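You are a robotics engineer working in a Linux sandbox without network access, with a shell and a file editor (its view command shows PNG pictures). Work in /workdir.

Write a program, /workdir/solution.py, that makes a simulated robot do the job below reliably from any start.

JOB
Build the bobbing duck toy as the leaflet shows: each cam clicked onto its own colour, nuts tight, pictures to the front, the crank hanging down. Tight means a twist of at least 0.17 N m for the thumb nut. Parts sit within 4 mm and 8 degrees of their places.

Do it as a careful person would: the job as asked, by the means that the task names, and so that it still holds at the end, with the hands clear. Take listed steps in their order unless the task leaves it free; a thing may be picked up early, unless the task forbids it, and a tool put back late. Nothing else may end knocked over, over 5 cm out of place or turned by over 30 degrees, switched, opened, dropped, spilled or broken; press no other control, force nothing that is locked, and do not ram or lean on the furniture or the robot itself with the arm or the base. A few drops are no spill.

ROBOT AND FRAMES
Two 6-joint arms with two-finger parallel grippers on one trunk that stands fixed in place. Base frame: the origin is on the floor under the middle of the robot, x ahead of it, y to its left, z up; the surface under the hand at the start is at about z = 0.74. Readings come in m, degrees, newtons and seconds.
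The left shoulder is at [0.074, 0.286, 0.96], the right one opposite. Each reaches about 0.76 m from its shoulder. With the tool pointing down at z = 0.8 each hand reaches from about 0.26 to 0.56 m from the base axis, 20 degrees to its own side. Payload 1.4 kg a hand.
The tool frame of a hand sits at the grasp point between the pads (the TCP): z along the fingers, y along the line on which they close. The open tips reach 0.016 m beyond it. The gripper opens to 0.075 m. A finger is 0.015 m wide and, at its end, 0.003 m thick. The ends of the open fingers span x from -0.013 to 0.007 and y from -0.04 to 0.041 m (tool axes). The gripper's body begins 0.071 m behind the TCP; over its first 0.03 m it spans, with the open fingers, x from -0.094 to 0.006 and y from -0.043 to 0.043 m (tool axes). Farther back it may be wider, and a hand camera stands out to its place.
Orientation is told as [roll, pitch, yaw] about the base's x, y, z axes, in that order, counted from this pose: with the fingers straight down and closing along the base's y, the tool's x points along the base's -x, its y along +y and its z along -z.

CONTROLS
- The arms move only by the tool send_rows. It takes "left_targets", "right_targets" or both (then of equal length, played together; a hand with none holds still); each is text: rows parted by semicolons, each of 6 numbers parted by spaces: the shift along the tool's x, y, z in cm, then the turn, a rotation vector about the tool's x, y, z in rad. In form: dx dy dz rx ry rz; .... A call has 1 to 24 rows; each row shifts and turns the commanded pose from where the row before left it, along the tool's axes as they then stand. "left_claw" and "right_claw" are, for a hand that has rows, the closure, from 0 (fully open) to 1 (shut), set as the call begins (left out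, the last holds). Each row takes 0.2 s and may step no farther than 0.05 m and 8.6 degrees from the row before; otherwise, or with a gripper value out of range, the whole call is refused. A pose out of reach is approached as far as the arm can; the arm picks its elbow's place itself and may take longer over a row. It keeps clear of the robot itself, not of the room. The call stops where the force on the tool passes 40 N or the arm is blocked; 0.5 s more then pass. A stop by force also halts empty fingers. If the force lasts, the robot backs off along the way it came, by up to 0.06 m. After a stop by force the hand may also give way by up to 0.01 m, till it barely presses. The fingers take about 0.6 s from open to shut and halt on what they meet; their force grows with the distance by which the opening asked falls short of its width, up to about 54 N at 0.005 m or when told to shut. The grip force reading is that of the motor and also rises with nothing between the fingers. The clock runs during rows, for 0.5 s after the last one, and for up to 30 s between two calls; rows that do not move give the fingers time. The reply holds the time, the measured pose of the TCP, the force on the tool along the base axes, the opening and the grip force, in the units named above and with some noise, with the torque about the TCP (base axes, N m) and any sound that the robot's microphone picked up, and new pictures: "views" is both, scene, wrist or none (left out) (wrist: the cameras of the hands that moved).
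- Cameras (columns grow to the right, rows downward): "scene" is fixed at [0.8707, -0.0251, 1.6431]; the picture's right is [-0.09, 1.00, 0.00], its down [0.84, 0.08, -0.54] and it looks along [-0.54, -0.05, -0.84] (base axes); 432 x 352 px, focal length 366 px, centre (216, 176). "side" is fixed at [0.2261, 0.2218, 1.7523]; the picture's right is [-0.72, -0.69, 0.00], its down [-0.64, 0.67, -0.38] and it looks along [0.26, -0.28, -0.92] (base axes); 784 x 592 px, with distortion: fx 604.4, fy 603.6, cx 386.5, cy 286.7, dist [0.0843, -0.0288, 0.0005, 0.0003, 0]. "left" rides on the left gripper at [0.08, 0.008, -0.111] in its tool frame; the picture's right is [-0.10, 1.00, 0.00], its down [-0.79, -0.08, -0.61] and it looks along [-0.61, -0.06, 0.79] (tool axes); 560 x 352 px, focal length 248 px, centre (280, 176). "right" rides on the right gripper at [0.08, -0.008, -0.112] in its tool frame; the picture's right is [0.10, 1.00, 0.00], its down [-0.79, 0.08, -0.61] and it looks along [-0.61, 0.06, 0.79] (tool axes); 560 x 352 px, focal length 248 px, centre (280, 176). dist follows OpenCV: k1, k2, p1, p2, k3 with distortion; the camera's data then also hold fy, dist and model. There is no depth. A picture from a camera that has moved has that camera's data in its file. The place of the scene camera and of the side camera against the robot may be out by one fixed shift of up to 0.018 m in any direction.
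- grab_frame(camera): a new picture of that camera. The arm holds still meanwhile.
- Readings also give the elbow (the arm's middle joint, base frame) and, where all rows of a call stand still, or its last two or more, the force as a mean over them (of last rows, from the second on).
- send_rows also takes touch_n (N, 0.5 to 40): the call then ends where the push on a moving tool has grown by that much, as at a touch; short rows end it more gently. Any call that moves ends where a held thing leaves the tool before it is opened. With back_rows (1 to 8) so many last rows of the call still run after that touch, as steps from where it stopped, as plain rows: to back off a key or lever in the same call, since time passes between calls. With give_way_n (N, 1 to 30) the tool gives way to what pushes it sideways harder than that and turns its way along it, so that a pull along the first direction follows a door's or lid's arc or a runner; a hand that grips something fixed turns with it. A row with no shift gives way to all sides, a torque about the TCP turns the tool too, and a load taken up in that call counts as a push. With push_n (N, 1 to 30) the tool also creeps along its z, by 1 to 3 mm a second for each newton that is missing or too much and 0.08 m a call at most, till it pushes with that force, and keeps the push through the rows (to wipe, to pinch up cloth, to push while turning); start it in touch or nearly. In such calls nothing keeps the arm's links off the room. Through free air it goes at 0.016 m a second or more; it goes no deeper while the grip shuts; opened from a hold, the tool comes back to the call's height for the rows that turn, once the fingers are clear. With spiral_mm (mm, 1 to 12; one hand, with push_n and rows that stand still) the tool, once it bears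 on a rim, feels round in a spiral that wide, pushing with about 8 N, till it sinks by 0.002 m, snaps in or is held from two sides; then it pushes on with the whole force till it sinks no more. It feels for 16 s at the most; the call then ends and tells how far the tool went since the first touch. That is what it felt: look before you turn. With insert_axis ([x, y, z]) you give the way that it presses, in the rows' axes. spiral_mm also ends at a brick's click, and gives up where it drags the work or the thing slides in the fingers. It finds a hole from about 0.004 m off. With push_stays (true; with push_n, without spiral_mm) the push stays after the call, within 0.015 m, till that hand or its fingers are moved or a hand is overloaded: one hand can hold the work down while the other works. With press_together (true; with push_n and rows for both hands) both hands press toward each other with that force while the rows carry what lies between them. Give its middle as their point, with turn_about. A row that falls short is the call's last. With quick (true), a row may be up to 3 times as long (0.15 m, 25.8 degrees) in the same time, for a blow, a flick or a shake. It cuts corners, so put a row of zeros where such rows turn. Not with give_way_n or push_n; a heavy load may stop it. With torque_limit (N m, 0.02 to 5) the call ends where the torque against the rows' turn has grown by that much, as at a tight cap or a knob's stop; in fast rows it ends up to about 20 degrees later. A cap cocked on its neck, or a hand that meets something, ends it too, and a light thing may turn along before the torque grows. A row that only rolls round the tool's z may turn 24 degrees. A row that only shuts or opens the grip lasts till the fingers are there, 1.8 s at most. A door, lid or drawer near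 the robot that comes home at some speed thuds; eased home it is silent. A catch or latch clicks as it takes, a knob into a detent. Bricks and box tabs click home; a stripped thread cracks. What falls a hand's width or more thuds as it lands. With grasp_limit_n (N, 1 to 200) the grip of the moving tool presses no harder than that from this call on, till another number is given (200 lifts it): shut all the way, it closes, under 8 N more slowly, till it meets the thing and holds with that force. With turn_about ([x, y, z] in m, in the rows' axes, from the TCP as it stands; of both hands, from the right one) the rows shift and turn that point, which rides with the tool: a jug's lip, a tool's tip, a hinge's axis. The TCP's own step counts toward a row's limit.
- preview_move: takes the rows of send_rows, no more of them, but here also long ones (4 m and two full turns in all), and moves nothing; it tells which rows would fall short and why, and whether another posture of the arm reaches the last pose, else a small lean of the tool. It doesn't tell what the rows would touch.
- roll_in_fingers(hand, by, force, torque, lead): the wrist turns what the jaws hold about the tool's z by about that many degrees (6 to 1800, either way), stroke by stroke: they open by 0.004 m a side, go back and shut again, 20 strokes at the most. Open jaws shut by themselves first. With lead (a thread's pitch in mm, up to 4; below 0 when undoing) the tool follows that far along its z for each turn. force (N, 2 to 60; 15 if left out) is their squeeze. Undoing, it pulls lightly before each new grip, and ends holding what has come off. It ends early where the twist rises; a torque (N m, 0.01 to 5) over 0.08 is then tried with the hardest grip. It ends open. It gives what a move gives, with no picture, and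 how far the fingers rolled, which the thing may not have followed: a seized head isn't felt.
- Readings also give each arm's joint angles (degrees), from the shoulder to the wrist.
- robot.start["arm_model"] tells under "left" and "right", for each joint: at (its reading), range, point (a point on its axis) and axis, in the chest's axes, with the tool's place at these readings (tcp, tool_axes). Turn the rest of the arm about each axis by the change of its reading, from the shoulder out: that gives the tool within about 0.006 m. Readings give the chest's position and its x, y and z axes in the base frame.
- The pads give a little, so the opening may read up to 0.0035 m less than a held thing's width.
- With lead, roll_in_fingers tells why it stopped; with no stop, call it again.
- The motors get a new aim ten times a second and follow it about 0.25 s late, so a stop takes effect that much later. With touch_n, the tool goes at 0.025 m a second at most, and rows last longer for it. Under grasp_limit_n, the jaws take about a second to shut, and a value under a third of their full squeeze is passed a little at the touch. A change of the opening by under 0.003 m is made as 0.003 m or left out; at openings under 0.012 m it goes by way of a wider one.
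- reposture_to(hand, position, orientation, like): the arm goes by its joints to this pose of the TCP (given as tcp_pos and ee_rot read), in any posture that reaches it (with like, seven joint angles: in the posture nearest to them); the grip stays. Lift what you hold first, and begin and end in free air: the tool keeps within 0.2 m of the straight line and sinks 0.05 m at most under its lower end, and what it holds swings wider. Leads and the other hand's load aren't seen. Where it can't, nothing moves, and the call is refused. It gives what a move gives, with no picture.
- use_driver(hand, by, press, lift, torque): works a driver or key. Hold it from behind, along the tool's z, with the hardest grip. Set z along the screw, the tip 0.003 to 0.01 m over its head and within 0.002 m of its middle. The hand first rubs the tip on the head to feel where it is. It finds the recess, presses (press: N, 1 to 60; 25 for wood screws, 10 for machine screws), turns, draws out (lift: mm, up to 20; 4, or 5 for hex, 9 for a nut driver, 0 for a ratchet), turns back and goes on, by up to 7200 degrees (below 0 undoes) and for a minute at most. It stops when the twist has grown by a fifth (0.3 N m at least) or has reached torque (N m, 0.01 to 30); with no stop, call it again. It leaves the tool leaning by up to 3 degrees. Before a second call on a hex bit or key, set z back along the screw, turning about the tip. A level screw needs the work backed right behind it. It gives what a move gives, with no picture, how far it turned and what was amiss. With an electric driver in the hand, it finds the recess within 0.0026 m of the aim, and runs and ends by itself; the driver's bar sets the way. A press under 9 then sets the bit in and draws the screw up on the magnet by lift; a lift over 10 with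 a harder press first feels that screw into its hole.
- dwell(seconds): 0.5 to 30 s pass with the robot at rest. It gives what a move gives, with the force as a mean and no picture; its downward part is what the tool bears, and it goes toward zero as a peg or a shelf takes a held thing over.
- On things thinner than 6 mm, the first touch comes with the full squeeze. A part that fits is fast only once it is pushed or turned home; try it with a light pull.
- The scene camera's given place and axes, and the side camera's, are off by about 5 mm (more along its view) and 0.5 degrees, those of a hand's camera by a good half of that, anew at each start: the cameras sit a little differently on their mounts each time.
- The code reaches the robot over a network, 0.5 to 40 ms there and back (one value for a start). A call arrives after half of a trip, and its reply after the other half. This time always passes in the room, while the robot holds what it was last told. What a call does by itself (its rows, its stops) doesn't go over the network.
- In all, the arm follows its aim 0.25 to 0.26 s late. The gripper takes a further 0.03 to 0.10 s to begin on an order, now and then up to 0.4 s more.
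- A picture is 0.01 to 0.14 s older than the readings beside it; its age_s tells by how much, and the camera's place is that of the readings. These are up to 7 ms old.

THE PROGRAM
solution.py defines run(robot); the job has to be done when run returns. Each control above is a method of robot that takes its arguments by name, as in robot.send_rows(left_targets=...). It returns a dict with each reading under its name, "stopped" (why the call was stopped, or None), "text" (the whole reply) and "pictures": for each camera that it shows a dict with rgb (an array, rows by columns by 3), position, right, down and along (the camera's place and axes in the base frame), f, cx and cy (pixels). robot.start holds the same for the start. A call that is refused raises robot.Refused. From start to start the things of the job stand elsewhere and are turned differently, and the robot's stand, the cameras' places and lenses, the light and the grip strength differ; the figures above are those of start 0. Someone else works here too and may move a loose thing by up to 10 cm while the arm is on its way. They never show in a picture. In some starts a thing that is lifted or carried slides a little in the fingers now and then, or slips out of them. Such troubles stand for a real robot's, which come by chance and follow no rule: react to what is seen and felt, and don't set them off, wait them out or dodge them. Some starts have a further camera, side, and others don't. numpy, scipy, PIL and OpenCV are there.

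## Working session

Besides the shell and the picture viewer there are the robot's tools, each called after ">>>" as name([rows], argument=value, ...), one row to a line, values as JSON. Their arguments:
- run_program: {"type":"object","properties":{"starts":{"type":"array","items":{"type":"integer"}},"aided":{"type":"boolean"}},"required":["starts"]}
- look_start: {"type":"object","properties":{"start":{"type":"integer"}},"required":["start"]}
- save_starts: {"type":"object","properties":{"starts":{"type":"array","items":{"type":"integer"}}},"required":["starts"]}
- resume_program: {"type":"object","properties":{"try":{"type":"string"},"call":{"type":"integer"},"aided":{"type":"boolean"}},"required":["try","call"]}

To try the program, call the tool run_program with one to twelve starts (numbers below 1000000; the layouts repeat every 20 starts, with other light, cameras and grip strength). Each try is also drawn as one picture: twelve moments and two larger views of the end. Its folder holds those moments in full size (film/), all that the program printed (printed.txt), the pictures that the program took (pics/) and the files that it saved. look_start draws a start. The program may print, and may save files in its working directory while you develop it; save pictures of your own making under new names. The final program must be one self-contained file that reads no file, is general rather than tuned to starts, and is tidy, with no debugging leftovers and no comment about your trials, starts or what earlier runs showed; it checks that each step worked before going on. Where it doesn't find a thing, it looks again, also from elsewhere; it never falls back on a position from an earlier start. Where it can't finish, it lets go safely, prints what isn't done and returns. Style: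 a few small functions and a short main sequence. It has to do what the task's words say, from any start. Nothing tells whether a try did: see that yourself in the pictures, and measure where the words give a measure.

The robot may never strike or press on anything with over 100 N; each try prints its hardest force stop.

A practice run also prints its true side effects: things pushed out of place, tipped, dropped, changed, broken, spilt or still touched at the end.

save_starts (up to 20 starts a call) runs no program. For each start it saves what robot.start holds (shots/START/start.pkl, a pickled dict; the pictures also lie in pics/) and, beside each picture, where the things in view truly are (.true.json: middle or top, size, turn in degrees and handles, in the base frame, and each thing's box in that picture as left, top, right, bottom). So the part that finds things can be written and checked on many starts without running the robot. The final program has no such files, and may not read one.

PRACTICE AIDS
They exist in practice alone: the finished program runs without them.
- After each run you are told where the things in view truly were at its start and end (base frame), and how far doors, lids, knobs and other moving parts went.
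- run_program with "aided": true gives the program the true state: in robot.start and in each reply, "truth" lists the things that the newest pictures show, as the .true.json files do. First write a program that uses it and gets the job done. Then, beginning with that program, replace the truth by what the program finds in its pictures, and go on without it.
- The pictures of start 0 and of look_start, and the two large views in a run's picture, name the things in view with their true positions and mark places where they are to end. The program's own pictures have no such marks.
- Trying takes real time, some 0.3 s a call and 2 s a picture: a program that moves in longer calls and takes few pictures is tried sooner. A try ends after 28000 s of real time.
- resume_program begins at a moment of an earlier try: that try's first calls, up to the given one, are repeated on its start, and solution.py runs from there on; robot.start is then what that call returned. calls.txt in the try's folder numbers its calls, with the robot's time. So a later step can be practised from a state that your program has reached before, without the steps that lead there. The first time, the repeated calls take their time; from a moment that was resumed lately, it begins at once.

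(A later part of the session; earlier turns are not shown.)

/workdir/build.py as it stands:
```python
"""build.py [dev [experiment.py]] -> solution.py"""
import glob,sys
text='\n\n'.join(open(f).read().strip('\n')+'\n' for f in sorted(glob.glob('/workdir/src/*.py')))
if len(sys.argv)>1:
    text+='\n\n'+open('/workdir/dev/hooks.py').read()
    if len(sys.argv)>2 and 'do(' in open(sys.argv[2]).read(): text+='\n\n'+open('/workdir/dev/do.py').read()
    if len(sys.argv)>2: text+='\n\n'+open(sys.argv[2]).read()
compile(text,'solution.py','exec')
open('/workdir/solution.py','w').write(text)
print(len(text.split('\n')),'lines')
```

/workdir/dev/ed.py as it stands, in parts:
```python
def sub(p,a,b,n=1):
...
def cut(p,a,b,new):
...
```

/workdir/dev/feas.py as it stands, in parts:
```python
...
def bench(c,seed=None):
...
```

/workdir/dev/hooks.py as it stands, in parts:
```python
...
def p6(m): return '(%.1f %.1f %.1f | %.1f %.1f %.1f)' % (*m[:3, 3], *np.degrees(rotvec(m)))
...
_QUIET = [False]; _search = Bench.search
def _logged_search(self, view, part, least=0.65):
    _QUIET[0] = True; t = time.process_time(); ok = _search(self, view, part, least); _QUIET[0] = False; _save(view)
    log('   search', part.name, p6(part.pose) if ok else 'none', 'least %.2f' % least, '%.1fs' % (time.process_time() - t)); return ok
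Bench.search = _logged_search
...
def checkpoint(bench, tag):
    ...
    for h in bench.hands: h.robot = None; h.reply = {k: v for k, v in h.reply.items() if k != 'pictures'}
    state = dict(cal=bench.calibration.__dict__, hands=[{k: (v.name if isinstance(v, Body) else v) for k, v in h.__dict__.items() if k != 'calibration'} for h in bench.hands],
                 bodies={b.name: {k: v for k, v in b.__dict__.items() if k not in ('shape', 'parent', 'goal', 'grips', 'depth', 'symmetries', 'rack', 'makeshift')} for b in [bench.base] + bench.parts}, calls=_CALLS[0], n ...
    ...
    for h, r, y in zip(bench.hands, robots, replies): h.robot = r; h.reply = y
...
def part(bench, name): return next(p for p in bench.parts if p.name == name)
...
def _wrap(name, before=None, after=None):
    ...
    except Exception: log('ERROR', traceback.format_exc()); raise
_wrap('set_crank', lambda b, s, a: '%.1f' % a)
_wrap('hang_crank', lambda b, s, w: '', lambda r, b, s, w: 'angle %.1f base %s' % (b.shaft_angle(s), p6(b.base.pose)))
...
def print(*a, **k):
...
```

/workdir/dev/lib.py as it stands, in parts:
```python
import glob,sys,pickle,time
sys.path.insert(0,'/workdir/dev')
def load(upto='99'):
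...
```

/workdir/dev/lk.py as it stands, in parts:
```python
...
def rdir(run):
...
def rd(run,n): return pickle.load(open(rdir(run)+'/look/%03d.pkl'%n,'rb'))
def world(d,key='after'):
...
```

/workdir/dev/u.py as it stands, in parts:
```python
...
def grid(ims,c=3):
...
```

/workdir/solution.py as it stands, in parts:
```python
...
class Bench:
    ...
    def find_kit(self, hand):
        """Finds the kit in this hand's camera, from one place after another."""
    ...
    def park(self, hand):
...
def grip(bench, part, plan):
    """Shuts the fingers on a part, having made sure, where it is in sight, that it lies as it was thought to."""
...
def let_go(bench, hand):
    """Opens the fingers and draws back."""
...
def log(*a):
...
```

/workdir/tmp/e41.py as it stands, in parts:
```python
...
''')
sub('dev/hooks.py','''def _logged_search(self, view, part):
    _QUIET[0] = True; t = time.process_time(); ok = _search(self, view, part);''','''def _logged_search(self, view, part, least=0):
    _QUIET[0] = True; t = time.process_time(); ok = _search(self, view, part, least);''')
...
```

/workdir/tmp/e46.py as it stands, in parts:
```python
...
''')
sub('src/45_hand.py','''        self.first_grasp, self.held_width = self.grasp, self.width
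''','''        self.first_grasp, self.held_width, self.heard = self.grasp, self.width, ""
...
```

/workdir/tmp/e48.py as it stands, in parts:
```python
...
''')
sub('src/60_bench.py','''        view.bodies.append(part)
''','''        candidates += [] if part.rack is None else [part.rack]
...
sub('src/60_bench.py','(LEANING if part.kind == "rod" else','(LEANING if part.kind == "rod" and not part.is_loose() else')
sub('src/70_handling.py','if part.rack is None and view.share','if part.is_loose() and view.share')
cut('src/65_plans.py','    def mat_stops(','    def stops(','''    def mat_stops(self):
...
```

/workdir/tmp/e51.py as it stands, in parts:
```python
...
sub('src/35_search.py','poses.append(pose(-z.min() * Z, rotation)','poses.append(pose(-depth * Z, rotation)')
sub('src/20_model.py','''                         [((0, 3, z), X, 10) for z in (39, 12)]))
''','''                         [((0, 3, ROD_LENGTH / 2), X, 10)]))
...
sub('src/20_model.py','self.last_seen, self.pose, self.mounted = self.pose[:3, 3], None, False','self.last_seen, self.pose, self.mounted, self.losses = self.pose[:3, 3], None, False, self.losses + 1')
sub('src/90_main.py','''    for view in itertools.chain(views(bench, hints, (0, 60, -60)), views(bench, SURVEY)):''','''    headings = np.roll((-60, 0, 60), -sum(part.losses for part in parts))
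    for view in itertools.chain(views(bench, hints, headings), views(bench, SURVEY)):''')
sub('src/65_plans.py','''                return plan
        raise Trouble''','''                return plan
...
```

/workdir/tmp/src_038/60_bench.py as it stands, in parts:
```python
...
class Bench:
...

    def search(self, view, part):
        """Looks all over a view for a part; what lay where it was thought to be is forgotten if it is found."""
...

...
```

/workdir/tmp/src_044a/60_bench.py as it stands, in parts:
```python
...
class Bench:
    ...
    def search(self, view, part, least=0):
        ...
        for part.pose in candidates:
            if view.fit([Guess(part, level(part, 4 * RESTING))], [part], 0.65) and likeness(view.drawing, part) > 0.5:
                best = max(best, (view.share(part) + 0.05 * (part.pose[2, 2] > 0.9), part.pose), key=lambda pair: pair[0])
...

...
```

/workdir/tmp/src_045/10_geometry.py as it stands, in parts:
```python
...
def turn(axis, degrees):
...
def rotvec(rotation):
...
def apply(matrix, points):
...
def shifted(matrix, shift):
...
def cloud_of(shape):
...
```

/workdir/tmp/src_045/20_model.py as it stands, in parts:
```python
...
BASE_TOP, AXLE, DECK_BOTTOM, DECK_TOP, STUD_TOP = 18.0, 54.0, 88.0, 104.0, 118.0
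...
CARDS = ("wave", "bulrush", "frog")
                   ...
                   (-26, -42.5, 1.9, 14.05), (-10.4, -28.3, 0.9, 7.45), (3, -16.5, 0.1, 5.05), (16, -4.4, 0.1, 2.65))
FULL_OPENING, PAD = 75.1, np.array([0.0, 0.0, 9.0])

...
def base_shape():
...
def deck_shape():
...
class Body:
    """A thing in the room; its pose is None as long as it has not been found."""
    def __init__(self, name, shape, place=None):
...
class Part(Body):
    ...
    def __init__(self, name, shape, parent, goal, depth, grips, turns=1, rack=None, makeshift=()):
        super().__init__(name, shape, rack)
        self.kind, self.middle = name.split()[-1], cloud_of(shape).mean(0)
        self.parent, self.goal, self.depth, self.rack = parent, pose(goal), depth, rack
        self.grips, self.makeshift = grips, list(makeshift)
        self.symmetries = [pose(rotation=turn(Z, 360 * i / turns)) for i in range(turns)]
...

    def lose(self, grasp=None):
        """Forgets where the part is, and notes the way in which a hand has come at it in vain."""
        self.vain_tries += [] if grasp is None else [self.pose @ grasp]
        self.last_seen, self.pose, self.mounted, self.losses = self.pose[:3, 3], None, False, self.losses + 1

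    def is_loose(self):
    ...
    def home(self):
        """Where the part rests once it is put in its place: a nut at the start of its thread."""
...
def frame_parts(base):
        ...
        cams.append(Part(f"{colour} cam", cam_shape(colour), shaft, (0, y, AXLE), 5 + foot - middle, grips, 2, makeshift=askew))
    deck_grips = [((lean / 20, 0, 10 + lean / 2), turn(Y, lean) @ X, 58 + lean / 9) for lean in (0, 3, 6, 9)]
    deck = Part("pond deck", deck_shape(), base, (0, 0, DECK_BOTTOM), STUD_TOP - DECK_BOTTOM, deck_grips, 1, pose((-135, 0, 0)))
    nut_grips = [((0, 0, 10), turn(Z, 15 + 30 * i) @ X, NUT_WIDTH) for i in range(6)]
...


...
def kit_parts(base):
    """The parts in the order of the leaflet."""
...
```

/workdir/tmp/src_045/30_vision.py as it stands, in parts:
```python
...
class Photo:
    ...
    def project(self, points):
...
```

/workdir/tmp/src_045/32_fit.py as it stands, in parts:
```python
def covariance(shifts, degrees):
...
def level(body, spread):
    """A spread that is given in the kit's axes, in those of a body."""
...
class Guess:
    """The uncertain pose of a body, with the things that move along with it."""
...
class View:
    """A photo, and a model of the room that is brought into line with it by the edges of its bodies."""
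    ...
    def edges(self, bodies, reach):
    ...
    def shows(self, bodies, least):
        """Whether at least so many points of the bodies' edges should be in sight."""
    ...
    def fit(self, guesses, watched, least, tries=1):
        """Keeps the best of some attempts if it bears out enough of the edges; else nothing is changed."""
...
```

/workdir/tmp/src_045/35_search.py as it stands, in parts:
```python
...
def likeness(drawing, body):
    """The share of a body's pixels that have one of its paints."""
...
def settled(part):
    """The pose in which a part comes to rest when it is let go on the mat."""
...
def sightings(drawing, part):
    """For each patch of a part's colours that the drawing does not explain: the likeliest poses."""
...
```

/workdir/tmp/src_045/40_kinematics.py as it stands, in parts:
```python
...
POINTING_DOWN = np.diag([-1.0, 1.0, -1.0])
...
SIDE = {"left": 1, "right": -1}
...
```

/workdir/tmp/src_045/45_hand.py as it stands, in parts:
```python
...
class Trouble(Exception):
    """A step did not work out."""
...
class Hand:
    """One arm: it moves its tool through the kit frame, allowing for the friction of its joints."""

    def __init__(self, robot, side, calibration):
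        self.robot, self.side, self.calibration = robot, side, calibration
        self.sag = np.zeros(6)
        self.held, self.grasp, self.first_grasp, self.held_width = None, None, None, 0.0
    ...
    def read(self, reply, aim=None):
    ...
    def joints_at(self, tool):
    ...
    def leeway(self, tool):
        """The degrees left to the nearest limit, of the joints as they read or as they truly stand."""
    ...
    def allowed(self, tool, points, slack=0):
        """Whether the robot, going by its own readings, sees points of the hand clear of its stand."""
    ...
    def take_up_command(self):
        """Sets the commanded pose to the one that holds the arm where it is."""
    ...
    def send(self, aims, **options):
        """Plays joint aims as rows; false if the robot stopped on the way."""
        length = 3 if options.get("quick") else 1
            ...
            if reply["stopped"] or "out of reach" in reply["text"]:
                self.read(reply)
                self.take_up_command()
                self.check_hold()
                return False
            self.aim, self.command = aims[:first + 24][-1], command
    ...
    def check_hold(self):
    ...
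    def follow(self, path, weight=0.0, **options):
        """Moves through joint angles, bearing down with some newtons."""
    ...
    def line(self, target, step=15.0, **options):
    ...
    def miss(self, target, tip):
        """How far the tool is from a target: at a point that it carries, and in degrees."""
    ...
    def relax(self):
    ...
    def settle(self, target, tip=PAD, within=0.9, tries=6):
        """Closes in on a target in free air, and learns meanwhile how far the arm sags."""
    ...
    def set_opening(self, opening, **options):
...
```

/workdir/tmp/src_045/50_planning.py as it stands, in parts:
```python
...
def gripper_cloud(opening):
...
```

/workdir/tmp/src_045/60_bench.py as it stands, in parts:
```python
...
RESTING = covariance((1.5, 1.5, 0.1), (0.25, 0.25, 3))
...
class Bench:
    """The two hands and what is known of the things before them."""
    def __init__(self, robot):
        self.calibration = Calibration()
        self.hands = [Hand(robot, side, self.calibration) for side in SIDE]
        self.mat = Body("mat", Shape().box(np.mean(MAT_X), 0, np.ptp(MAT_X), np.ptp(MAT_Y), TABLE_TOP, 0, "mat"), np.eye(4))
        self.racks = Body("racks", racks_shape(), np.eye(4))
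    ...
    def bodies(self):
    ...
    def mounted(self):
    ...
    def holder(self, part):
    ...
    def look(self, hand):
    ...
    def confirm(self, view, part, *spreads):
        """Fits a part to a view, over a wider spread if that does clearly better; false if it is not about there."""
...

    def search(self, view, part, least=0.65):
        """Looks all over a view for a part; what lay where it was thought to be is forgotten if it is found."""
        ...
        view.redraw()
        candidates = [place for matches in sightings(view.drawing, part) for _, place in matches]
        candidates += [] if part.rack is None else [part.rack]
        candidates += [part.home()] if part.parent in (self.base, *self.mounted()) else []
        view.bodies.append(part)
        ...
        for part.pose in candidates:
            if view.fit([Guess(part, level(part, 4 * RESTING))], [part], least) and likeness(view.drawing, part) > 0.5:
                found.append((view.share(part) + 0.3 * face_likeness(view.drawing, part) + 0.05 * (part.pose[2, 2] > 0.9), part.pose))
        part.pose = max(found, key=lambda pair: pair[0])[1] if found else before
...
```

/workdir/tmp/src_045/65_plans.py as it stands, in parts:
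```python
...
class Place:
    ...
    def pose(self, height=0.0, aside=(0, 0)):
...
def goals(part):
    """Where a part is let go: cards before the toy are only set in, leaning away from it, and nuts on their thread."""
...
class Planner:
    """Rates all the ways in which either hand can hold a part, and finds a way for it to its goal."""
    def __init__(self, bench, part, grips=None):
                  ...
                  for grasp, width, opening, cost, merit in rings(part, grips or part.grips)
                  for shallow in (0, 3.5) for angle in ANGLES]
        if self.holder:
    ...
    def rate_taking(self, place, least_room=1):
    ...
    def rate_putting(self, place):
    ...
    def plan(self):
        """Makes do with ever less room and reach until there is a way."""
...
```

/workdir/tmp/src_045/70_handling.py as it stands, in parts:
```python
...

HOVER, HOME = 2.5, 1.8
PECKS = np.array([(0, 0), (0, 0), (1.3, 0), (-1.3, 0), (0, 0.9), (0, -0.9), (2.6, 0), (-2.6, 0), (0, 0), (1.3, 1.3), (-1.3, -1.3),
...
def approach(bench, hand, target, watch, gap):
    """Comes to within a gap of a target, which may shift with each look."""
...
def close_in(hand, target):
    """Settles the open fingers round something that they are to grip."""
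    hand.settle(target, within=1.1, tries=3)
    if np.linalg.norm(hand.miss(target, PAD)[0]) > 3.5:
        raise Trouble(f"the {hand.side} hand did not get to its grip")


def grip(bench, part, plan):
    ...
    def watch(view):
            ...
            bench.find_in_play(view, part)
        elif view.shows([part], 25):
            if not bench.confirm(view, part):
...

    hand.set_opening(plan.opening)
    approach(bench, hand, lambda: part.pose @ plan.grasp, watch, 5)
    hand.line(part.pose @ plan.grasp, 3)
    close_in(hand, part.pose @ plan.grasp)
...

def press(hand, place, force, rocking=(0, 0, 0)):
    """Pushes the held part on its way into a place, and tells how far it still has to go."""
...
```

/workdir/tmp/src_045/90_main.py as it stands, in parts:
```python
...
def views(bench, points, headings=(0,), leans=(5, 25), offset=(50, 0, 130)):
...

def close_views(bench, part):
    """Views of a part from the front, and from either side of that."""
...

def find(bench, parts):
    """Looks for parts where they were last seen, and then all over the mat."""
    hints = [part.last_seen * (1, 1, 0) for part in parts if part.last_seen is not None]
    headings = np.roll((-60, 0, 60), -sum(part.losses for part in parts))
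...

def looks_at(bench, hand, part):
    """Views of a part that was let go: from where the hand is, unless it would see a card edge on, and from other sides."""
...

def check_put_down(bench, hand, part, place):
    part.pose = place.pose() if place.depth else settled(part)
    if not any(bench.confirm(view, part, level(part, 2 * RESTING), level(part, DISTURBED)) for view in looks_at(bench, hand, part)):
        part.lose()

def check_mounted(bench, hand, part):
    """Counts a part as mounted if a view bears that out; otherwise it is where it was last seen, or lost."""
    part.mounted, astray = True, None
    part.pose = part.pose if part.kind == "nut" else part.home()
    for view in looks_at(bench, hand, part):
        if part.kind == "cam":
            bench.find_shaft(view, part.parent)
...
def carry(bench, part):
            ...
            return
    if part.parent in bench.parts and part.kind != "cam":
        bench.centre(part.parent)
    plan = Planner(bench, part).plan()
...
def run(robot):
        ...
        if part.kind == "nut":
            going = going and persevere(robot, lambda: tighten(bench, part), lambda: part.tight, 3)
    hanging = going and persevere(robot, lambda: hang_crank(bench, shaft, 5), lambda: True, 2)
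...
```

```bash
cd /workdir; cat > tmp/e52.py <<'E'
import sys; sys.path.insert(0,'/workdir/dev')
from ed import *
sub('src/45_hand.py','''    def __init__(self, robot, side, calibration):
        self.robot, self.side, self.calibration = robot, side, calibration
''','''    def __init__(self, robot, side, calibration):
        self.robot, self.side, self.calibration, self.partner = robot, side, calibration, None
''')
sub('src/45_hand.py','''                self.read(reply)
                self.take_up_command()
                self.check_hold()
''','''                for hand in (self, self.partner):
                    hand.read(reply)
                    hand.take_up_command()
                self.check_hold()
''')
sub('src/45_hand.py','"""Plays joint aims as rows; false if the robot stopped on the way."""','"""Plays joint aims as rows; false if the robot stopped on the way, which resets the commands of both arms."""')
sub('src/60_bench.py','''        self.hands = [Hand(robot, side, self.calibration) for side in SIDE]
''','''        self.hands = left, right = [Hand(robot, side, self.calibration) for side in SIDE]
        left.partner, right.partner = right, left
''')
sub('dev/hooks.py',"if k != 'calibration'}","if k not in ('calibration', 'partner')}")
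sub('src/65_plans.py','for shallow in (0, 3.5) for angle','for shallow in ((0,) if part.kind == "deck" else (0, 3.5)) for angle')
sub('src/70_handling.py','''    hand.settle(target, within=1.1, tries=3)
    if np.linalg.norm(hand.miss(target, PAD)[0]) > 3.5:
        raise Trouble(f"the {hand.side} hand did not get to its grip")
''','''    for tries in (3, 1, 1, 1):
        hand.settle(target, within=1.1, tries=tries)
        if np.linalg.norm(hand.miss(target, PAD)[0]) < 3.5:
            return
    raise Trouble(f"the {hand.side} hand did not get to its grip")
''')
cut('src/70_handling.py','        elif view.shows([part], 25):','\n    hand.set_opening(plan.opening)\n    approach','''        elif view.shows([part], 25) and not bench.confirm(view, part):
            if not bench.search(view, part):
                part.lose(plan.grasp)
            raise Trouble(f"the {part.name} is not where it was")
''')
sub('src/60_bench.py','''        candidates += [] if part.rack is None else [part.rack]
''','''        candidates += [place for place in (before, part.rack) if place is not None]
''')
sub('src/60_bench.py','def search(self, view, part, least=0.65):','def search(self, view, part):')
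sub('src/60_bench.py','[part], least) and likeness(view.drawing, part) > 0.5','[part], 0.65) and likeness(view.drawing, part) > 0.5')
sub('dev/hooks.py','def _logged_search(self, view, part, least=0.65):','def _logged_search(self, view, part):')
sub('dev/hooks.py','_search(self, view, part, least);','_search(self, view, part);')
sub('dev/hooks.py',"'least %.2f' % least, ","")
sub('src/20_model.py','''        self.kind, self.middle = name.split()[-1], cloud_of(shape).mean(0)
''','''        self.kind, self.middle = name.split()[-1], cloud_of(shape).mean(0)
        self.broad_side = np.eye(3)[np.ptp(shape.corners, axis=0).argmin()]
''')
cut('src/90_main.py','def close_views(','def find(','''def close_views(bench, part, headings=(0, 40, -40)):
    return views(bench, [apply(part.pose, part.middle)], headings, (25, 10, 40), (10, 0, 90))


''')
cut('src/90_main.py','def looks_at(','def check_mounted(','''def examine(bench, part):
    """Searches for a loose part anew in a view of its broad side, where its outline tells how it lies."""
    for _ in range(3):
        facing = part.pose[:3, :3] @ part.broad_side
        headings = sorted(range(-90, 91, 15), key=lambda heading: abs(heading) / 200 - abs(facing @ turn(Z, heading) @ X))
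        view = next(close_views(bench, part, headings), None)
        if not view or not bench.search(view, part) or abs(facing @ part.pose[:3, :3] @ part.broad_side) > 0.85:
            return


''')
sub('src/90_main.py','''    """Counts a part as mounted if a view bears that out; otherwise it is where it was last seen, or lost."""
''','''    """Counts a part as mounted if a view bears that out; otherwise it is where it was last seen, or lost.

    The first view is from where the hand is, unless that would see a card edge on.
    """
''')
sub('src/90_main.py','for view in looks_at(bench, hand, part):','for view in itertools.chain([] if part.kind in CARDS else [bench.look(hand)], close_views(bench, part)):')
sub('src/90_main.py','''        check_put_down(bench, hand, part, place)
''','''        part.pose = place.pose() if place.depth else settled(part)
''')
sub('src/90_main.py','''    if part.parent in bench.parts and part.kind != "cam":
''','''    if part.is_loose() and not bench.holder(part):
        examine(bench, part)
    if part.parent in bench.parts and part.kind != "cam":
''')
sub('src/90_main.py','lambda: part.tight, 3)','lambda: part.tight, 5)')
E
python3 tmp/e52.py; python3 build.py; cat dev/lib.py; cat src/32_fit.py | sed -n 60,162p
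```

```text
2194 lines
import glob,sys,pickle,time
sys.path.insert(0,'/workdir/dev')
def load(upto='99'):
    g={}
    for f in sorted(glob.glob('/workdir/src/*.py')):
        if f.split('/')[-1][:2]<=upto: exec(compile(open(f).read(),f,'exec'),g)
    return g
def bench_at(G,run,call):
    """the bench of a checkpoint, with no robot"""
    r,_,s=str(run).partition(':'); d=sorted(glob.glob('/workdir/runs/%03d_start%s'%(int(r),s or '*')))[0]
    state=pickle.load(open('%s/ck/%d.pkl'%(d,call),'rb')); Hand=G['Hand']; init=Hand.__init__
    Hand.__init__=lambda self,robot,side,calibration: setattr(self,'calibration',calibration)
    b=G['Bench'](None); Hand.__init__=init
    b.calibration.__dict__.update(state['cal']); named={x.name:x for x in [b.base]+b.parts}
    for name,v in state['bodies'].items():
        if name in named: named[name].__dict__.update(v)
    for h,v in zip(b.hands,state['hands']): h.__dict__.update(v); h.held=named.get(h.held)
    return b,named
    response = np.concatenate([edges.response for edges in sets])
    thinned = np.s_[::max(1, len(slopes) // 300)]
    slopes, merit = slopes[thinned], (response / (response + 20)).astype(np.float32)[thinned]
    rows, middle = np.arange(len(slopes)), merit.shape[1] // 2
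    trials = np.r_[np.zeros((1, 6)), random.normal(size=(2 * tries, 6))]
    scale = inverse(np.linalg.cholesky(slopes.T @ slopes / len(slopes) + np.eye(6) * 4.0))
    for blur in (4.0, 3.0, 2.0, 1.2, 0.8):
        width = 2 * round(blur) + 1
        soft = cv2.blur(cv2.dilate(merit, np.ones((1, width))), (width, 1))
        soft = np.pad(soft - soft.mean(1, keepdims=True), ((0, 0), (1, 1)))
        columns = np.round(trials @ slopes.T / Edges.STEP).astype(int) + middle + 1
        score = soft[rows, columns.clip(0, soft.shape[1] - 1)].mean(1) - 0.003 * (trials ** 2).sum(1)
        best = trials[np.argsort(-score)[:tries // 15]]
        trials = np.r_[best, np.repeat(best, 14, axis=0) + 0.5 * blur * random.normal(size=(14 * len(best), 6)) @ scale]
    return root @ best[0]


def fine_step(sets, guesses, widths):
    """Nudges all the guesses together onto the edges, and notes how sure each of them is then."""
    slopes = np.concatenate([np.hstack([guess.slopes(edges) for guess in guesses]) for edges in sets])
    offsets, belief = (np.concatenate(column) for column in zip(*(edges.peaks() for edges in sets)))
    prior = block_diag(*(inverse(guess.spread) for guess in guesses))
    expected = -np.concatenate([guess.total for guess in guesses])
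    step = np.zeros(len(prior))
    for width in np.repeat(widths, 3):
        share = belief * np.exp(-0.5 * ((offsets - (slopes @ step)[:, None]) / width) ** 2)
        share *= belief / (share.sum(1, keepdims=True) + 0.15) / (2 * width) ** 2
        doubt = inverse((slopes.T * share.sum(1)) @ slopes + prior)
        step = doubt @ (slopes.T @ (share * offsets).sum(1) + prior @ expected)
    for guess, first in zip(guesses, range(0, len(step), 6)):
        guess.nudge(step[first:first + 6])
        guess.doubt = doubt[first:first + 6, first:first + 6]


class View:
    """A photo, and a model of the room that is brought into line with it by the edges of its bodies."""

    def __init__(self, photo, bodies):
        self.photo, self.bodies, self.found = photo, bodies, {}
        self.random = np.random.default_rng(0)
        self.redraw()

    def redraw(self):
        self.drawing = Drawing(self.photo, self.bodies)

    def edges(self, bodies, reach):
        return [Edges(self.drawing, body, reach, 2.5 if isinstance(body, Part) else 4.0) for body in bodies]

    def shows(self, bodies, least):
        """Whether at least so many points of the bodies' edges should be in sight."""
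        return sum(len(edges.points) for edges in self.edges(bodies, 1)) >= least

    def apart(self, body, place):
        """By how many pixels a body's points would move if it had another pose."""
        points = cloud_of(body.shape)
        return np.linalg.norm(self.photo.project(apply(body.pose, points)) - self.photo.project(apply(place, points)), axis=1).mean()

    def share(self, *bodies):
        """The share of the bodies' edges that the photo bore out at their last fit; a bad one among them tells."""
        hits, counts = np.array([(self.found[body].sum(), len(self.found[body])) for body in bodies]).T
        weights = 150 / np.maximum(counts, 150)
        return min(hits @ weights / (counts @ weights + 5), ((hits + 20) / (counts + 20)).min() + 0.15)

    def roughly(self, guess, watched):
        bodies = [body for body in watched if guess.sense(body, self.photo)]
        slopes = np.concatenate([guess.slopes(edges) for edges in self.edges(bodies, 1)])
        if len(slopes) < 12:
            return
        scatter = np.sqrt(np.percentile(((slopes @ guess.spread) * slopes).sum(1), 80))
        for share in (1.0, 0.4, 0.15):
            if scatter * share > 1.2:
                sets = self.edges(bodies, int(np.clip(3 * scatter * share, 7, 40)))
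                if sum(len(edges.points) for edges in sets) >= 12:
                    guess.nudge(rough_step(sets, guess, share, self.random))
                    self.redraw()

    def attempt(self, guesses, watched):
        self.redraw()
        for guess in guesses:
            self.roughly(guess, watched)
        for reach, widths in ((5, (1.8, 1.1)), (3, (1.0, 0.6))):
            fine_step(self.edges(watched, reach), guesses, widths)
            self.redraw()
        self.found = self.found | {edges.body: edges.found() for edges in self.edges(watched, 3)}
        return self.share(*watched)

    def fit(self, guesses, watched, least, tries=1):
        """Keeps the best of some attempts if it bears out enough of the edges; else nothing is changed."""
        before, best = [guess.state() for guess in guesses], None
        for _ in range(tries):
            share = self.attempt(guesses, watched)
            if best is None or share > best[0]:
                best = share, self.found, [guess.state() for guess in guesses]
            if best[0] > least + 0.12:
                break
            for guess, state in zip(guesses, best[2]):
                guess.restore(state)
                guess.nudge(self.random.multivariate_normal(np.zeros(6), 0.5 * guess.spread))
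        share, self.found, after = best
        for guess, state in zip(guesses, after if share > least else before):
            guess.restore(state)
        self.redraw()
        return share > least
```

```bash
cd /workdir; cat > dev/t47.py <<'E'
"""t47.py RUN starts: search for loose parts in broad-side views, against the pose from which they were taken"""
from lk import *
import collections
stats=collections.Counter()
for s in sys.argv[2:]:
    run=sys.argv[1]+':'+s; fs=sorted(glob.glob(rdir(run)+'/look/*.pkl')); D=[pickle.load(open(f,'rb')) for f in fs]
    names=[p.name for p in kit_parts(Body('base',base_shape())) if p.rack is None]
    for nm in names:
        k=next((i for i,d in enumerate(D) if d['held']==nm),None)
        if not k: continue
        true=D[k-1]['after'][nm]; n=0
        for d in D[:k][::-1]:
            if nm not in d['after'] or d['held'] or np.linalg.norm(d['after'][nm][:3,3]-true[:3,3])>8: continue
            ph,B=world(d); p=B[nm]; mid=apply(true,p.middle); ray=mid-ph.pose[:3,3]; dist=np.linalg.norm(ray); u,v=ph.project(mid)
            side=abs(ray/dist@true[:3,:3]@p.broad_side)
            if dist>270 or side<0.45 or not(60<u<500 and 40<v<300): continue
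            b=Bench.__new__(Bench); b.base=B['base']; b.parts=[q for q in B.values() if isinstance(q,Part)]
            for q in b.parts: q.mounted=q.name in d['mounted']
            p.pose=true; view=View(ph,list(B.values()))
            if not view.shows([p],30): continue
            p.pose=true@pose(rotation=turn(Z,180)) if p.kind=='duck' else true
            ok=b.search(view,p)
            err=min(np.linalg.norm(apply(p.pose@y,cloud_of(p.shape))-apply(true,cloud_of(p.shape)),axis=1).mean() for y in p.symmetries)
            res='none' if not ok else 'ok' if err<4 else 'BAD'; stats[p.kind,res]+=1
            if res!='ok': print(s,nm,'look',d['n'],'call',d['call'],res,'err %.1f dist %.0f side %.2f'%(err,dist,side),p.pose[2,:3],true[2,:3],flush=True)
            n+=1
            if n>=3: break
print(sorted(stats.items()))
E
cd dev; (python3 t47.py 45 100 101 102 103 104 > /tmp/a.txt 2>&1 & python3 t47.py 45 105 106 107 108 109 > /tmp/b.txt 2>&1; wait); cat /tmp/a.txt /tmp/b.txt
```

```text
100 red cam's duck look 63 call 393 none err 26.6 dist 220 side 0.67 [ 0. -0.  1.] [-0.  0.  1.]
101 green cam's duck look 65 call 429 none err 26.6 dist 262 side 0.69 [0. 0. 1.] [-0. -0.  1.]
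102 green cam look 25 call 125 none err 0.0 dist 152 side 0.68 [-0.  0.  1.] [-0.  0.  1.]
102 red cam's duck look 63 call 396 none err 26.6 dist 222 side 0.68 [-0. -0.  1.] [0. 0. 1.]
103 blue cam's duck look 118 call 755 none err 26.6 dist 263 side 0.75 [ 0.   -0.01  1.  ] [-0.    0.01  1.  ]
[(('cam', 'none'), 1), (('cam', 'ok'), 32), (('duck', 'none'), 4), (('duck', 'ok'), 38), (('nut', 'ok'), 27)]
105 red cam look 26 call 126 none err 0.0 dist 253 side 0.90 [-0.  0.  1.] [-0.  0.  1.]
107 red cam look 25 call 124 none err 0.0 dist 261 side 0.90 [-0.  0.  1.] [-0.  0.  1.]
[(('cam', 'none'), 2), (('cam', 'ok'), 32), (('duck', 'ok'), 31), (('nut', 'ok'), 22)]
```

```bash
cd /workdir/dev; cat > /tmp/x.py <<'E'
from lk import *
ims=[]
for n in (39,40,41,45):
    d=rd('45:107',n); ph,B=world(d); im=cv2.resize(d['rgb'][...,::-1].copy(),None,fx=0.6,fy=0.6)
    dk=Body('d',deck_shape(),pose((-157,0,0)))
    for e in dk.shape.edges[:12]:
        a,b=(ph.project(apply(dk.pose,dk.shape.corners[i]))*0.6 for i in e[:2]); cv2.line(im,tuple(a.astype(int)),tuple(b.astype(int)),(255,0,255),1)
    ims.append(im)
cv2.imwrite('/workdir/tmp/a.png',grid(ims,4))
E
PYTHONPATH=. python3 /tmp/x.py
```

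```text
Traceback (most recent call last):
  File "/tmp/x.py", line 1, in <module>
    from lk import *
  File "/workdir/dev/lk.py", line 2, in <module>
    from lib import *; from view import *; import glob
                       ^^^^^^^^^^^^^^^^^^
  File "/workdir/dev/view.py", line 2, in <module>
    from u import *
  File "/workdir/dev/u.py", line 1, in <module>
    import pickle,cv2,numpy as np
ModuleNotFoundError: No module named 'cv2'
```

View /workdir/tmp/a.png

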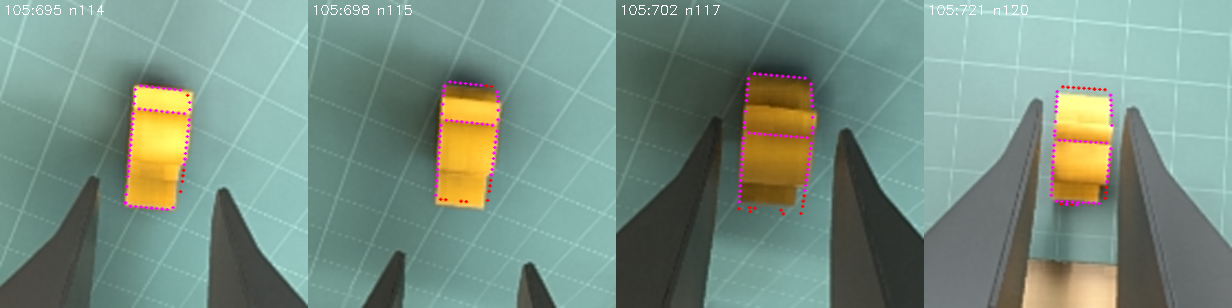

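```bash
cd /workdir/dev; cp /tmp/x.py x.py; python3 x.py
```

```text
(no output)
```

View /workdir/tmp/a.png

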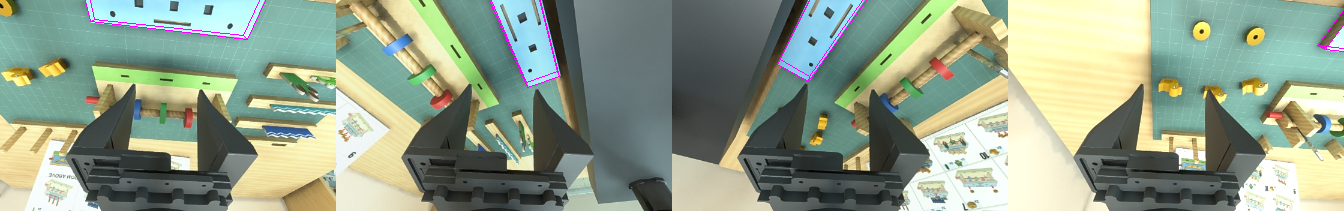

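```bash
cd /workdir; for d in runs/04[345]_*; do echo -n "${d#runs/} "; grep -h "take pond" $d/log.txt | cut -d' ' -f6-9 | tr '\n' ';'; grep -A12 -m1 "take pond" $d/log.txt | grep -h "take ->\|SHORT" | cut -c1-80 | tr '\n' ' '; echo; done; cat dev/feas.py | head -30
```

```text
043_start40 right w58 lean 0;[179 325] take -> width 57.5/57.5 grasp off (-1.0 0.0 0.3 | 0.0 -0.1 0.0) 
043_start41 left w58 lean 0;[193 341] take -> width 57.4/57.4 grasp off (-0.9 0.0 -0.0 | 0.0 -0.2 0.0) 
043_start42 right w58 lean 10;right w59 lean 27;[189 325] take -> width 57.3/57.3 grasp off (0.5 0.0 0.0 | 0.0 -0.0 0.0) 
043_start43 
043_start44 right w59 lean 9;[240 469] take -> width 58.2/58.2 grasp off (0.6 0.0 0.7 | -0.0 0.1 -0.0) 
043_start47 right w59 lean 9;[213 388] take -> width 58.1/58.1 grasp off (0.0 0.0 -0.4 | -0.0 0.0 0.0) 
043_start48 right w58 lean 0;[240 443] take -> width 57.3/57.3 grasp off (-0.0 0.0 0.8 | 0.0 -0.1 0.0) 
043_start49 left w58 lean 5;[216 396] take -> width 57.4/57.4 grasp off (-0.1 0.0 0.1 | 0.0 -0.0 0.0) 
043_start50 right w58 lean 10;[203 356] take -> width 57.4/57.4 grasp off (0.4 0.0 0.2 | 0.0 0.0 0.0) 
043_start55 right w58 lean 20;[280 508] take -> width 57.3/57.3 grasp off (-0.1 0.0 -0.3 | 0.0 0.2 0.0) 
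044_start60 right w58 lean 0;[193 353] take -> width 57.4/57.4 grasp off (0.7 0.0 -0.3 | 0.0 0.0 0.0) 
044_start61 left w58 lean 0;[244 409] take -> width 57.2/57.2 grasp off (-0.0 0.0 -0.9 | 0.0 -0.2 0.0) 
044_start62 right w58 lean 10;[228 543] take -> width 57.2/57.2 grasp off (-1.1 0.0 -0.2 | 0.0 -0.4 0.0) 
044_start63 left w58 lean 3;[409 880] take -> width 57.7/57.7 grasp off (-0.2 0.0 0.6 | 0.0 0.2 0.0) 
044_start65 right w58 lean 0;[207 382] take -> width 57.5/57.5 grasp off (0.5 0.0 1.1 | 0.0 0.1 0.0) 
044_start67 
045_start100 right w58 lean 0;[195 346] take -> width 57.4/57.4 grasp off (-0.0 0.0 -0.3 | 0.0 -0.0 0.0) 
045_start101 left w58 lean 0;[248 403] take -> width 57.3/57.3 grasp off (0.6 0.0 0.1 | 0.0 -0.2 0.0) 
045_start102 right w58 lean 10;[215 376] take -> width 57.3/57.3 grasp off (-0.7 0.0 -0.6 | 0.0 -0.1 0.0) 
045_start103 left w58 lean 3;[238 445] take -> width 57.6/57.6 grasp off (1.5 0.0 0.7 | 0.0 0.3 0.0) 
045_start104 right w59 lean 9;[236 431] take -> width 58.0/58.0 grasp off (-0.5 0.0 -0.4 | -0.0 -0.1 0.0) 
045_start105 right w58 lean 0;[189 343] take -> width 57.3/57.3 grasp off (0.6 0.0 0.1 | 0.0 -0.2 0.0) 
045_start106 right w58 lean 0;[286 479] take -> width 57.3/57.3 grasp off (0.5 0.0 1.3 | 0.0 0.4 0.0) 
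045_start107 right w59 lean 9;right w59 lean 9;
045_start108 right w58 lean 0;[236 445] take -> width 57.4/57.4 grasp off (-0.0 0.0 1.2 | 0.0 -0.1 0.0) 
045_start109 left w58 lean 5;[238 410] take -> width 57.5/57.5 grasp off (-0.6 0.0 0.1 | 0.0 0.0 0.0) 
from lib import *
G=load('79'); globals().update(G)
np.set_printoptions(precision=1,suppress=True,linewidth=200)
def bench(c,seed=None):
    init=Hand.__init__
    def fake(self,robot,side,cal): self.side,self.calibration,self.held,self.sag=side,cal,None,0
    Hand.__init__=fake; b=Bench(None); Hand.__init__=init
    cal=b.calibration; cal.kit=pose((*c,749)); B={p.name:p for p in b.parts}
    if seed is not None:
        step=np.random.default_rng(seed).multivariate_normal(np.zeros(28),cal.spread)
        for name,columns in cal.columns.items():
            cal.offsets[name]=cal.offsets[name]+step[columns[:6]]; cal.footings[name]=nudged(cal.footings[name],step[columns[6:]])
    for c,y in(('red',-335),('blue',-270),('green',-205)): B[c+' cam'].pose=pose((50,y,CAMS[c][2]-CAMS[c][1]))
    B['left nut'].pose=pose((-135,-225,0)); B['right nut'].pose=pose((-135,-305,0))
    for c,p in zip(SEATS,((-35,-201),(-55,-273),(-35,-345))): B[c+" cam's duck"].pose=pose((*p,0))
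    return b,B
centres=[(359,-110),(359,-60),(359,90),(409,-60),(409,40),(459,-60),(459,-10)]
def describe(b,p,pl):
    h=pl.hand; t0,t1=p.pose@pl.grasp,pl.place.pose()@pl.grasp; R=b.relief(p)
    return '%s%s w%2d t%2d L%2d/%2d c%d/%d'%(h.side[0],'*' if pl.place.body is b.mat else ' ',pl.width,np.degrees(np.arccos(-t0[2,2].clip(-1,1))),min(99,h.leeway(t0)),h.leeway(shifted(t1,(pl.place.depth+8)*Z)),min(9,R.clearance(apply(t0,gripper_cloud(round(pl.opening))))),min(9,R.clearance(apply(t1,gripper_cloud(round(min(75,pl.width+6)))))))
if __name__=='__main__':
    print(centres); W=[bench(c) for c in centres]
    for k in range(len(W[0][0].parts)):
        out=[]; t=time.time()
        for b,B in W:
            p=b.parts[k]
            if len(sys.argv)<2 or p.kind in sys.argv[1:]:
                try: out.append(describe(b,p,Planner(b,p).plan()))
                except (Trouble,ValueError): out.append('none'.ljust(23))
            p.pose=p.goal; p.mounted=True
```

```bash
cd /workdir; cat > tmp/e53.py <<'E'
import sys; sys.path.insert(0,'/workdir/dev')
from ed import *
sub('src/20_model.py','for lean in (0, 3, 6, 9)]','for lean in (0, 3, 6)]')
sub('src/20_model.py','FULL_OPENING, PAD = 75.1, np.array([0.0, 0.0, 9.0])','FULL_OPENING, PAD, TIP = 75.1, 9.0 * Z, 16.0 * Z')
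sub('src/20_model.py','= self.pose[:3, 3], None, False, self.losses + 1','= self.pose, None, False, self.losses + 1')
sub('src/90_main.py','part.last_seen * (1, 1, 0)','part.last_seen[:3, 3] * (1, 1, 0)')
cut('src/60_bench.py','        candidates = [place for matches in sightings','                found.append(','''        places = [place for matches in sightings(view.drawing, part) for _, place in matches] + [before, part.rack]
        places += [part.home()] if part.parent in (self.base, *self.mounted()) else []
        candidates = [(place, 4 * RESTING, 1) for place in places] + [(part.last_seen if before is None else before, SHOVED, 6)]
        view.bodies.append(part)
        found = []
        for part.pose, spread, tries in (candidate for candidate in candidates if candidate[0] is not None):
            if view.fit([Guess(part, level(part, spread))], [part], 0.65, tries) and likeness(view.drawing, part) > 0.5:
''')
sub('src/60_bench.py','HELD = ','SHOVED = covariance((12, 12, 0.1), (0.25, 0.25, 8))\nHELD = ')
sub('src/70_handling.py','''def press(hand''','''def draw_out(bench, deck):
    """Slides the deck away from the robot's stand under the tips of the shut fingers, if there is no room to grip it."""
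    way = ROOMY_DECK - deck.pose[0, 3]
    if way < 5 or Planner(bench, deck).rate_taking(deck.pose).any():
        return
    top = apply(deck.pose, (DECK_TOP - DECK_BOTTOM) * Z)
    tools = [pose(top, turn(Y, 20) @ turn(Z, heading) @ POINTING_DOWN) @ pose(-TIP) for heading in (90, -90)]
    hand, tool = max(itertools.product(bench.hands, tools), key=lambda pair: pair[0].leeway(pair[1]))
    hand.set_opening(0)
    approach(bench, hand, lambda: tool, lambda view: None, 5)
    hand.follow([hand.joints_at(shifted(tool, x * X)) for x in np.r_[0, 0, np.linspace(0, way, 9)]], 8)
    hand.relax()
    deck.pose = shifted(deck.pose, way * X)
    hand.line(shifted(hand.tool(), 30 * Z), 6)


def press(hand''')
sub('src/70_handling.py','HOVER, HOME = 2.5, 1.8','HOVER, HOME, ROOMY_DECK = 2.5, 1.8, -116')
sub('src/90_main.py','''    if part.parent in bench.parts and part.kind != "cam":
''','''    if part.kind == "deck" and not bench.holder(part):
        draw_out(bench, part)
    if part.parent in bench.parts and part.kind != "cam":
''')
sub('dev/hooks.py',"_wrap('set_crank'","_wrap('draw_out', lambda b, d: p6(d.pose), lambda r, b, d: p6(d.pose))\n_wrap('set_crank'")
E
python3 tmp/e53.py; cat > dev/x.py <<'E'
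from feas import *
for c in [(359,-110),(359,-60),(359,-10),(359,40),(359,90)]:
    out=[]
    for seed in range(12):
        b,B=bench(c,seed); p=B['pond deck']
        for q in b.parts[:b.parts.index(p)]: q.pose=q.goal; q.mounted=True
        t=''
        for x in (-135,-116):
            p.pose=pose((x,0,0)); P=Planner(b,p); t+='T' if P.rate_taking(p.pose).any() else '-'
            t+='P' if (P.rate_taking(p.pose)*P.rate_putting(goals(p)[0])).any() else '-'
        p.pose=pose((-135,0,0)); top=apply(p.pose,16*Z)
        tools=[pose(top,turn(Y,20)@turn(Z,h)@POINTING_DOWN)@pose(-TIP) for h in (90,-90)]
        hand,tool=max(itertools.product(b.hands,tools),key=lambda pair:pair[0].leeway(pair[1]))
        out.append(t+'%s%d%s'%(hand.side[0],hand.leeway(tool),'' if hand.allowed(tool,gripper_cloud(0)) else '!'))
    print(c,*out,flush=True)
E
cd dev; python3 x.py; cat > x2.py <<'E'
from lk import *
for n in (39,40,41,42,43,44,45):
    d=rd('45:107',n); ph,B=world(d); b=Bench.__new__(Bench); b.base=B['base']; b.parts=[q for q in B.values() if isinstance(q,Part)]
    for q in b.parts: q.mounted=q.name in d['mounted']
    p=[q for q in kit_parts(b.base) if q.kind=='deck'][0]; p.lose(); view=View(ph,[x for x in B.values() if x.name!='pond deck'])
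    ok=b.search(view,p); print(n,ok,ok and (p.pose[:3,3],np.degrees(rotvec(p.pose)),len(view.found[p])))
E
python3 x2.py
```

```text
(359, -110) TPTPr24 TPTPr25 TPTPr26 TPTPr24 TPTPr23 TPTPr24 --TPr24 --TPr24 --TPr24 TPTPr23 TPTPr24 TPTPr24
(359, -60) TPTPr21 TPTPr22 TPTPr23 TPTPr21 TPTPr20 TPTPr20 --TPr21 --TPr21 --TPr21 TPTPr20 TPTPr21 TPTPr21
(359, -10) TPTPr17 TPTPr18 TPTPr19 TPTPr17 TPTPr16 TPTPr17 --TPr18 --TPr17 --TPl17 TPTPr16 TPTPr17 TPTPr17
(359, 40) TPTPl19 TPTPl19 TPTPl19 TPTPl19 TPTPl19 TPTPl19 --TPl21 --TPl20 --TPl21 TPTPl20 TPTPl20 TPTPl19
(359, 90) TPTPl22 TPTPl22 TPTPl22 TPTPl22 TPTPl22 TPTPl22 --TPl24 TPTPl23 --TPl24 TPTPl23 TPTPl23 TPTPl22
39 True (array([-157.68,   -0.35,    0.02]), array([ 0.02, -0.07,  0.52]), 286)
40 True (array([-157.46,   -0.48,    0.02]), array([0.13, 0.01, 0.68]), 293)
41 True (array([-157.73,   -0.19,    0.02]), array([-0.17, -0.1 ,  0.44]), 294)
42 True (array([-157.54,   -0.71,    0.  ]), array([ 0.11, -0.03,  0.54]), 116)
43 False False
44 True (array([-157.59,   -0.57,    0.01]), array([-0.01, -0.06,  0.55]), 275)
45 True (array([-156.13,   -0.54,    0.  ]), array([ 0.06, -0.02, -0.17]), 58)
```

```bash
cd /workdir; cat > exp/e21.py <<'E'
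def experiment(robot):
    bench = Bench(robot); left, right = bench.hands
    for hand, other in ((left, right), (right, left)):
        bench.park(other); bench.find_kit(hand)
    deck = part(bench, 'pond deck'); real = Planner.rate_taking
    Planner.rate_taking = lambda self, place, least_room=1: np.zeros(3)
    draw_out(bench, deck)
    Planner.rate_taking = real
    plan = Planner(bench, deck).plan()
    try: grip(bench, deck, plan); log('GRIPPED', p6(deck.pose), plan.hand.width); let_go(bench, plan.hand)
    except Trouble as t: log('TROUBLE', t)
E
python3 build.py dev exp/e21.py && python3 -c "import runpy; runpy.run_path('solution.py')"
```

```text
2367 lines
```

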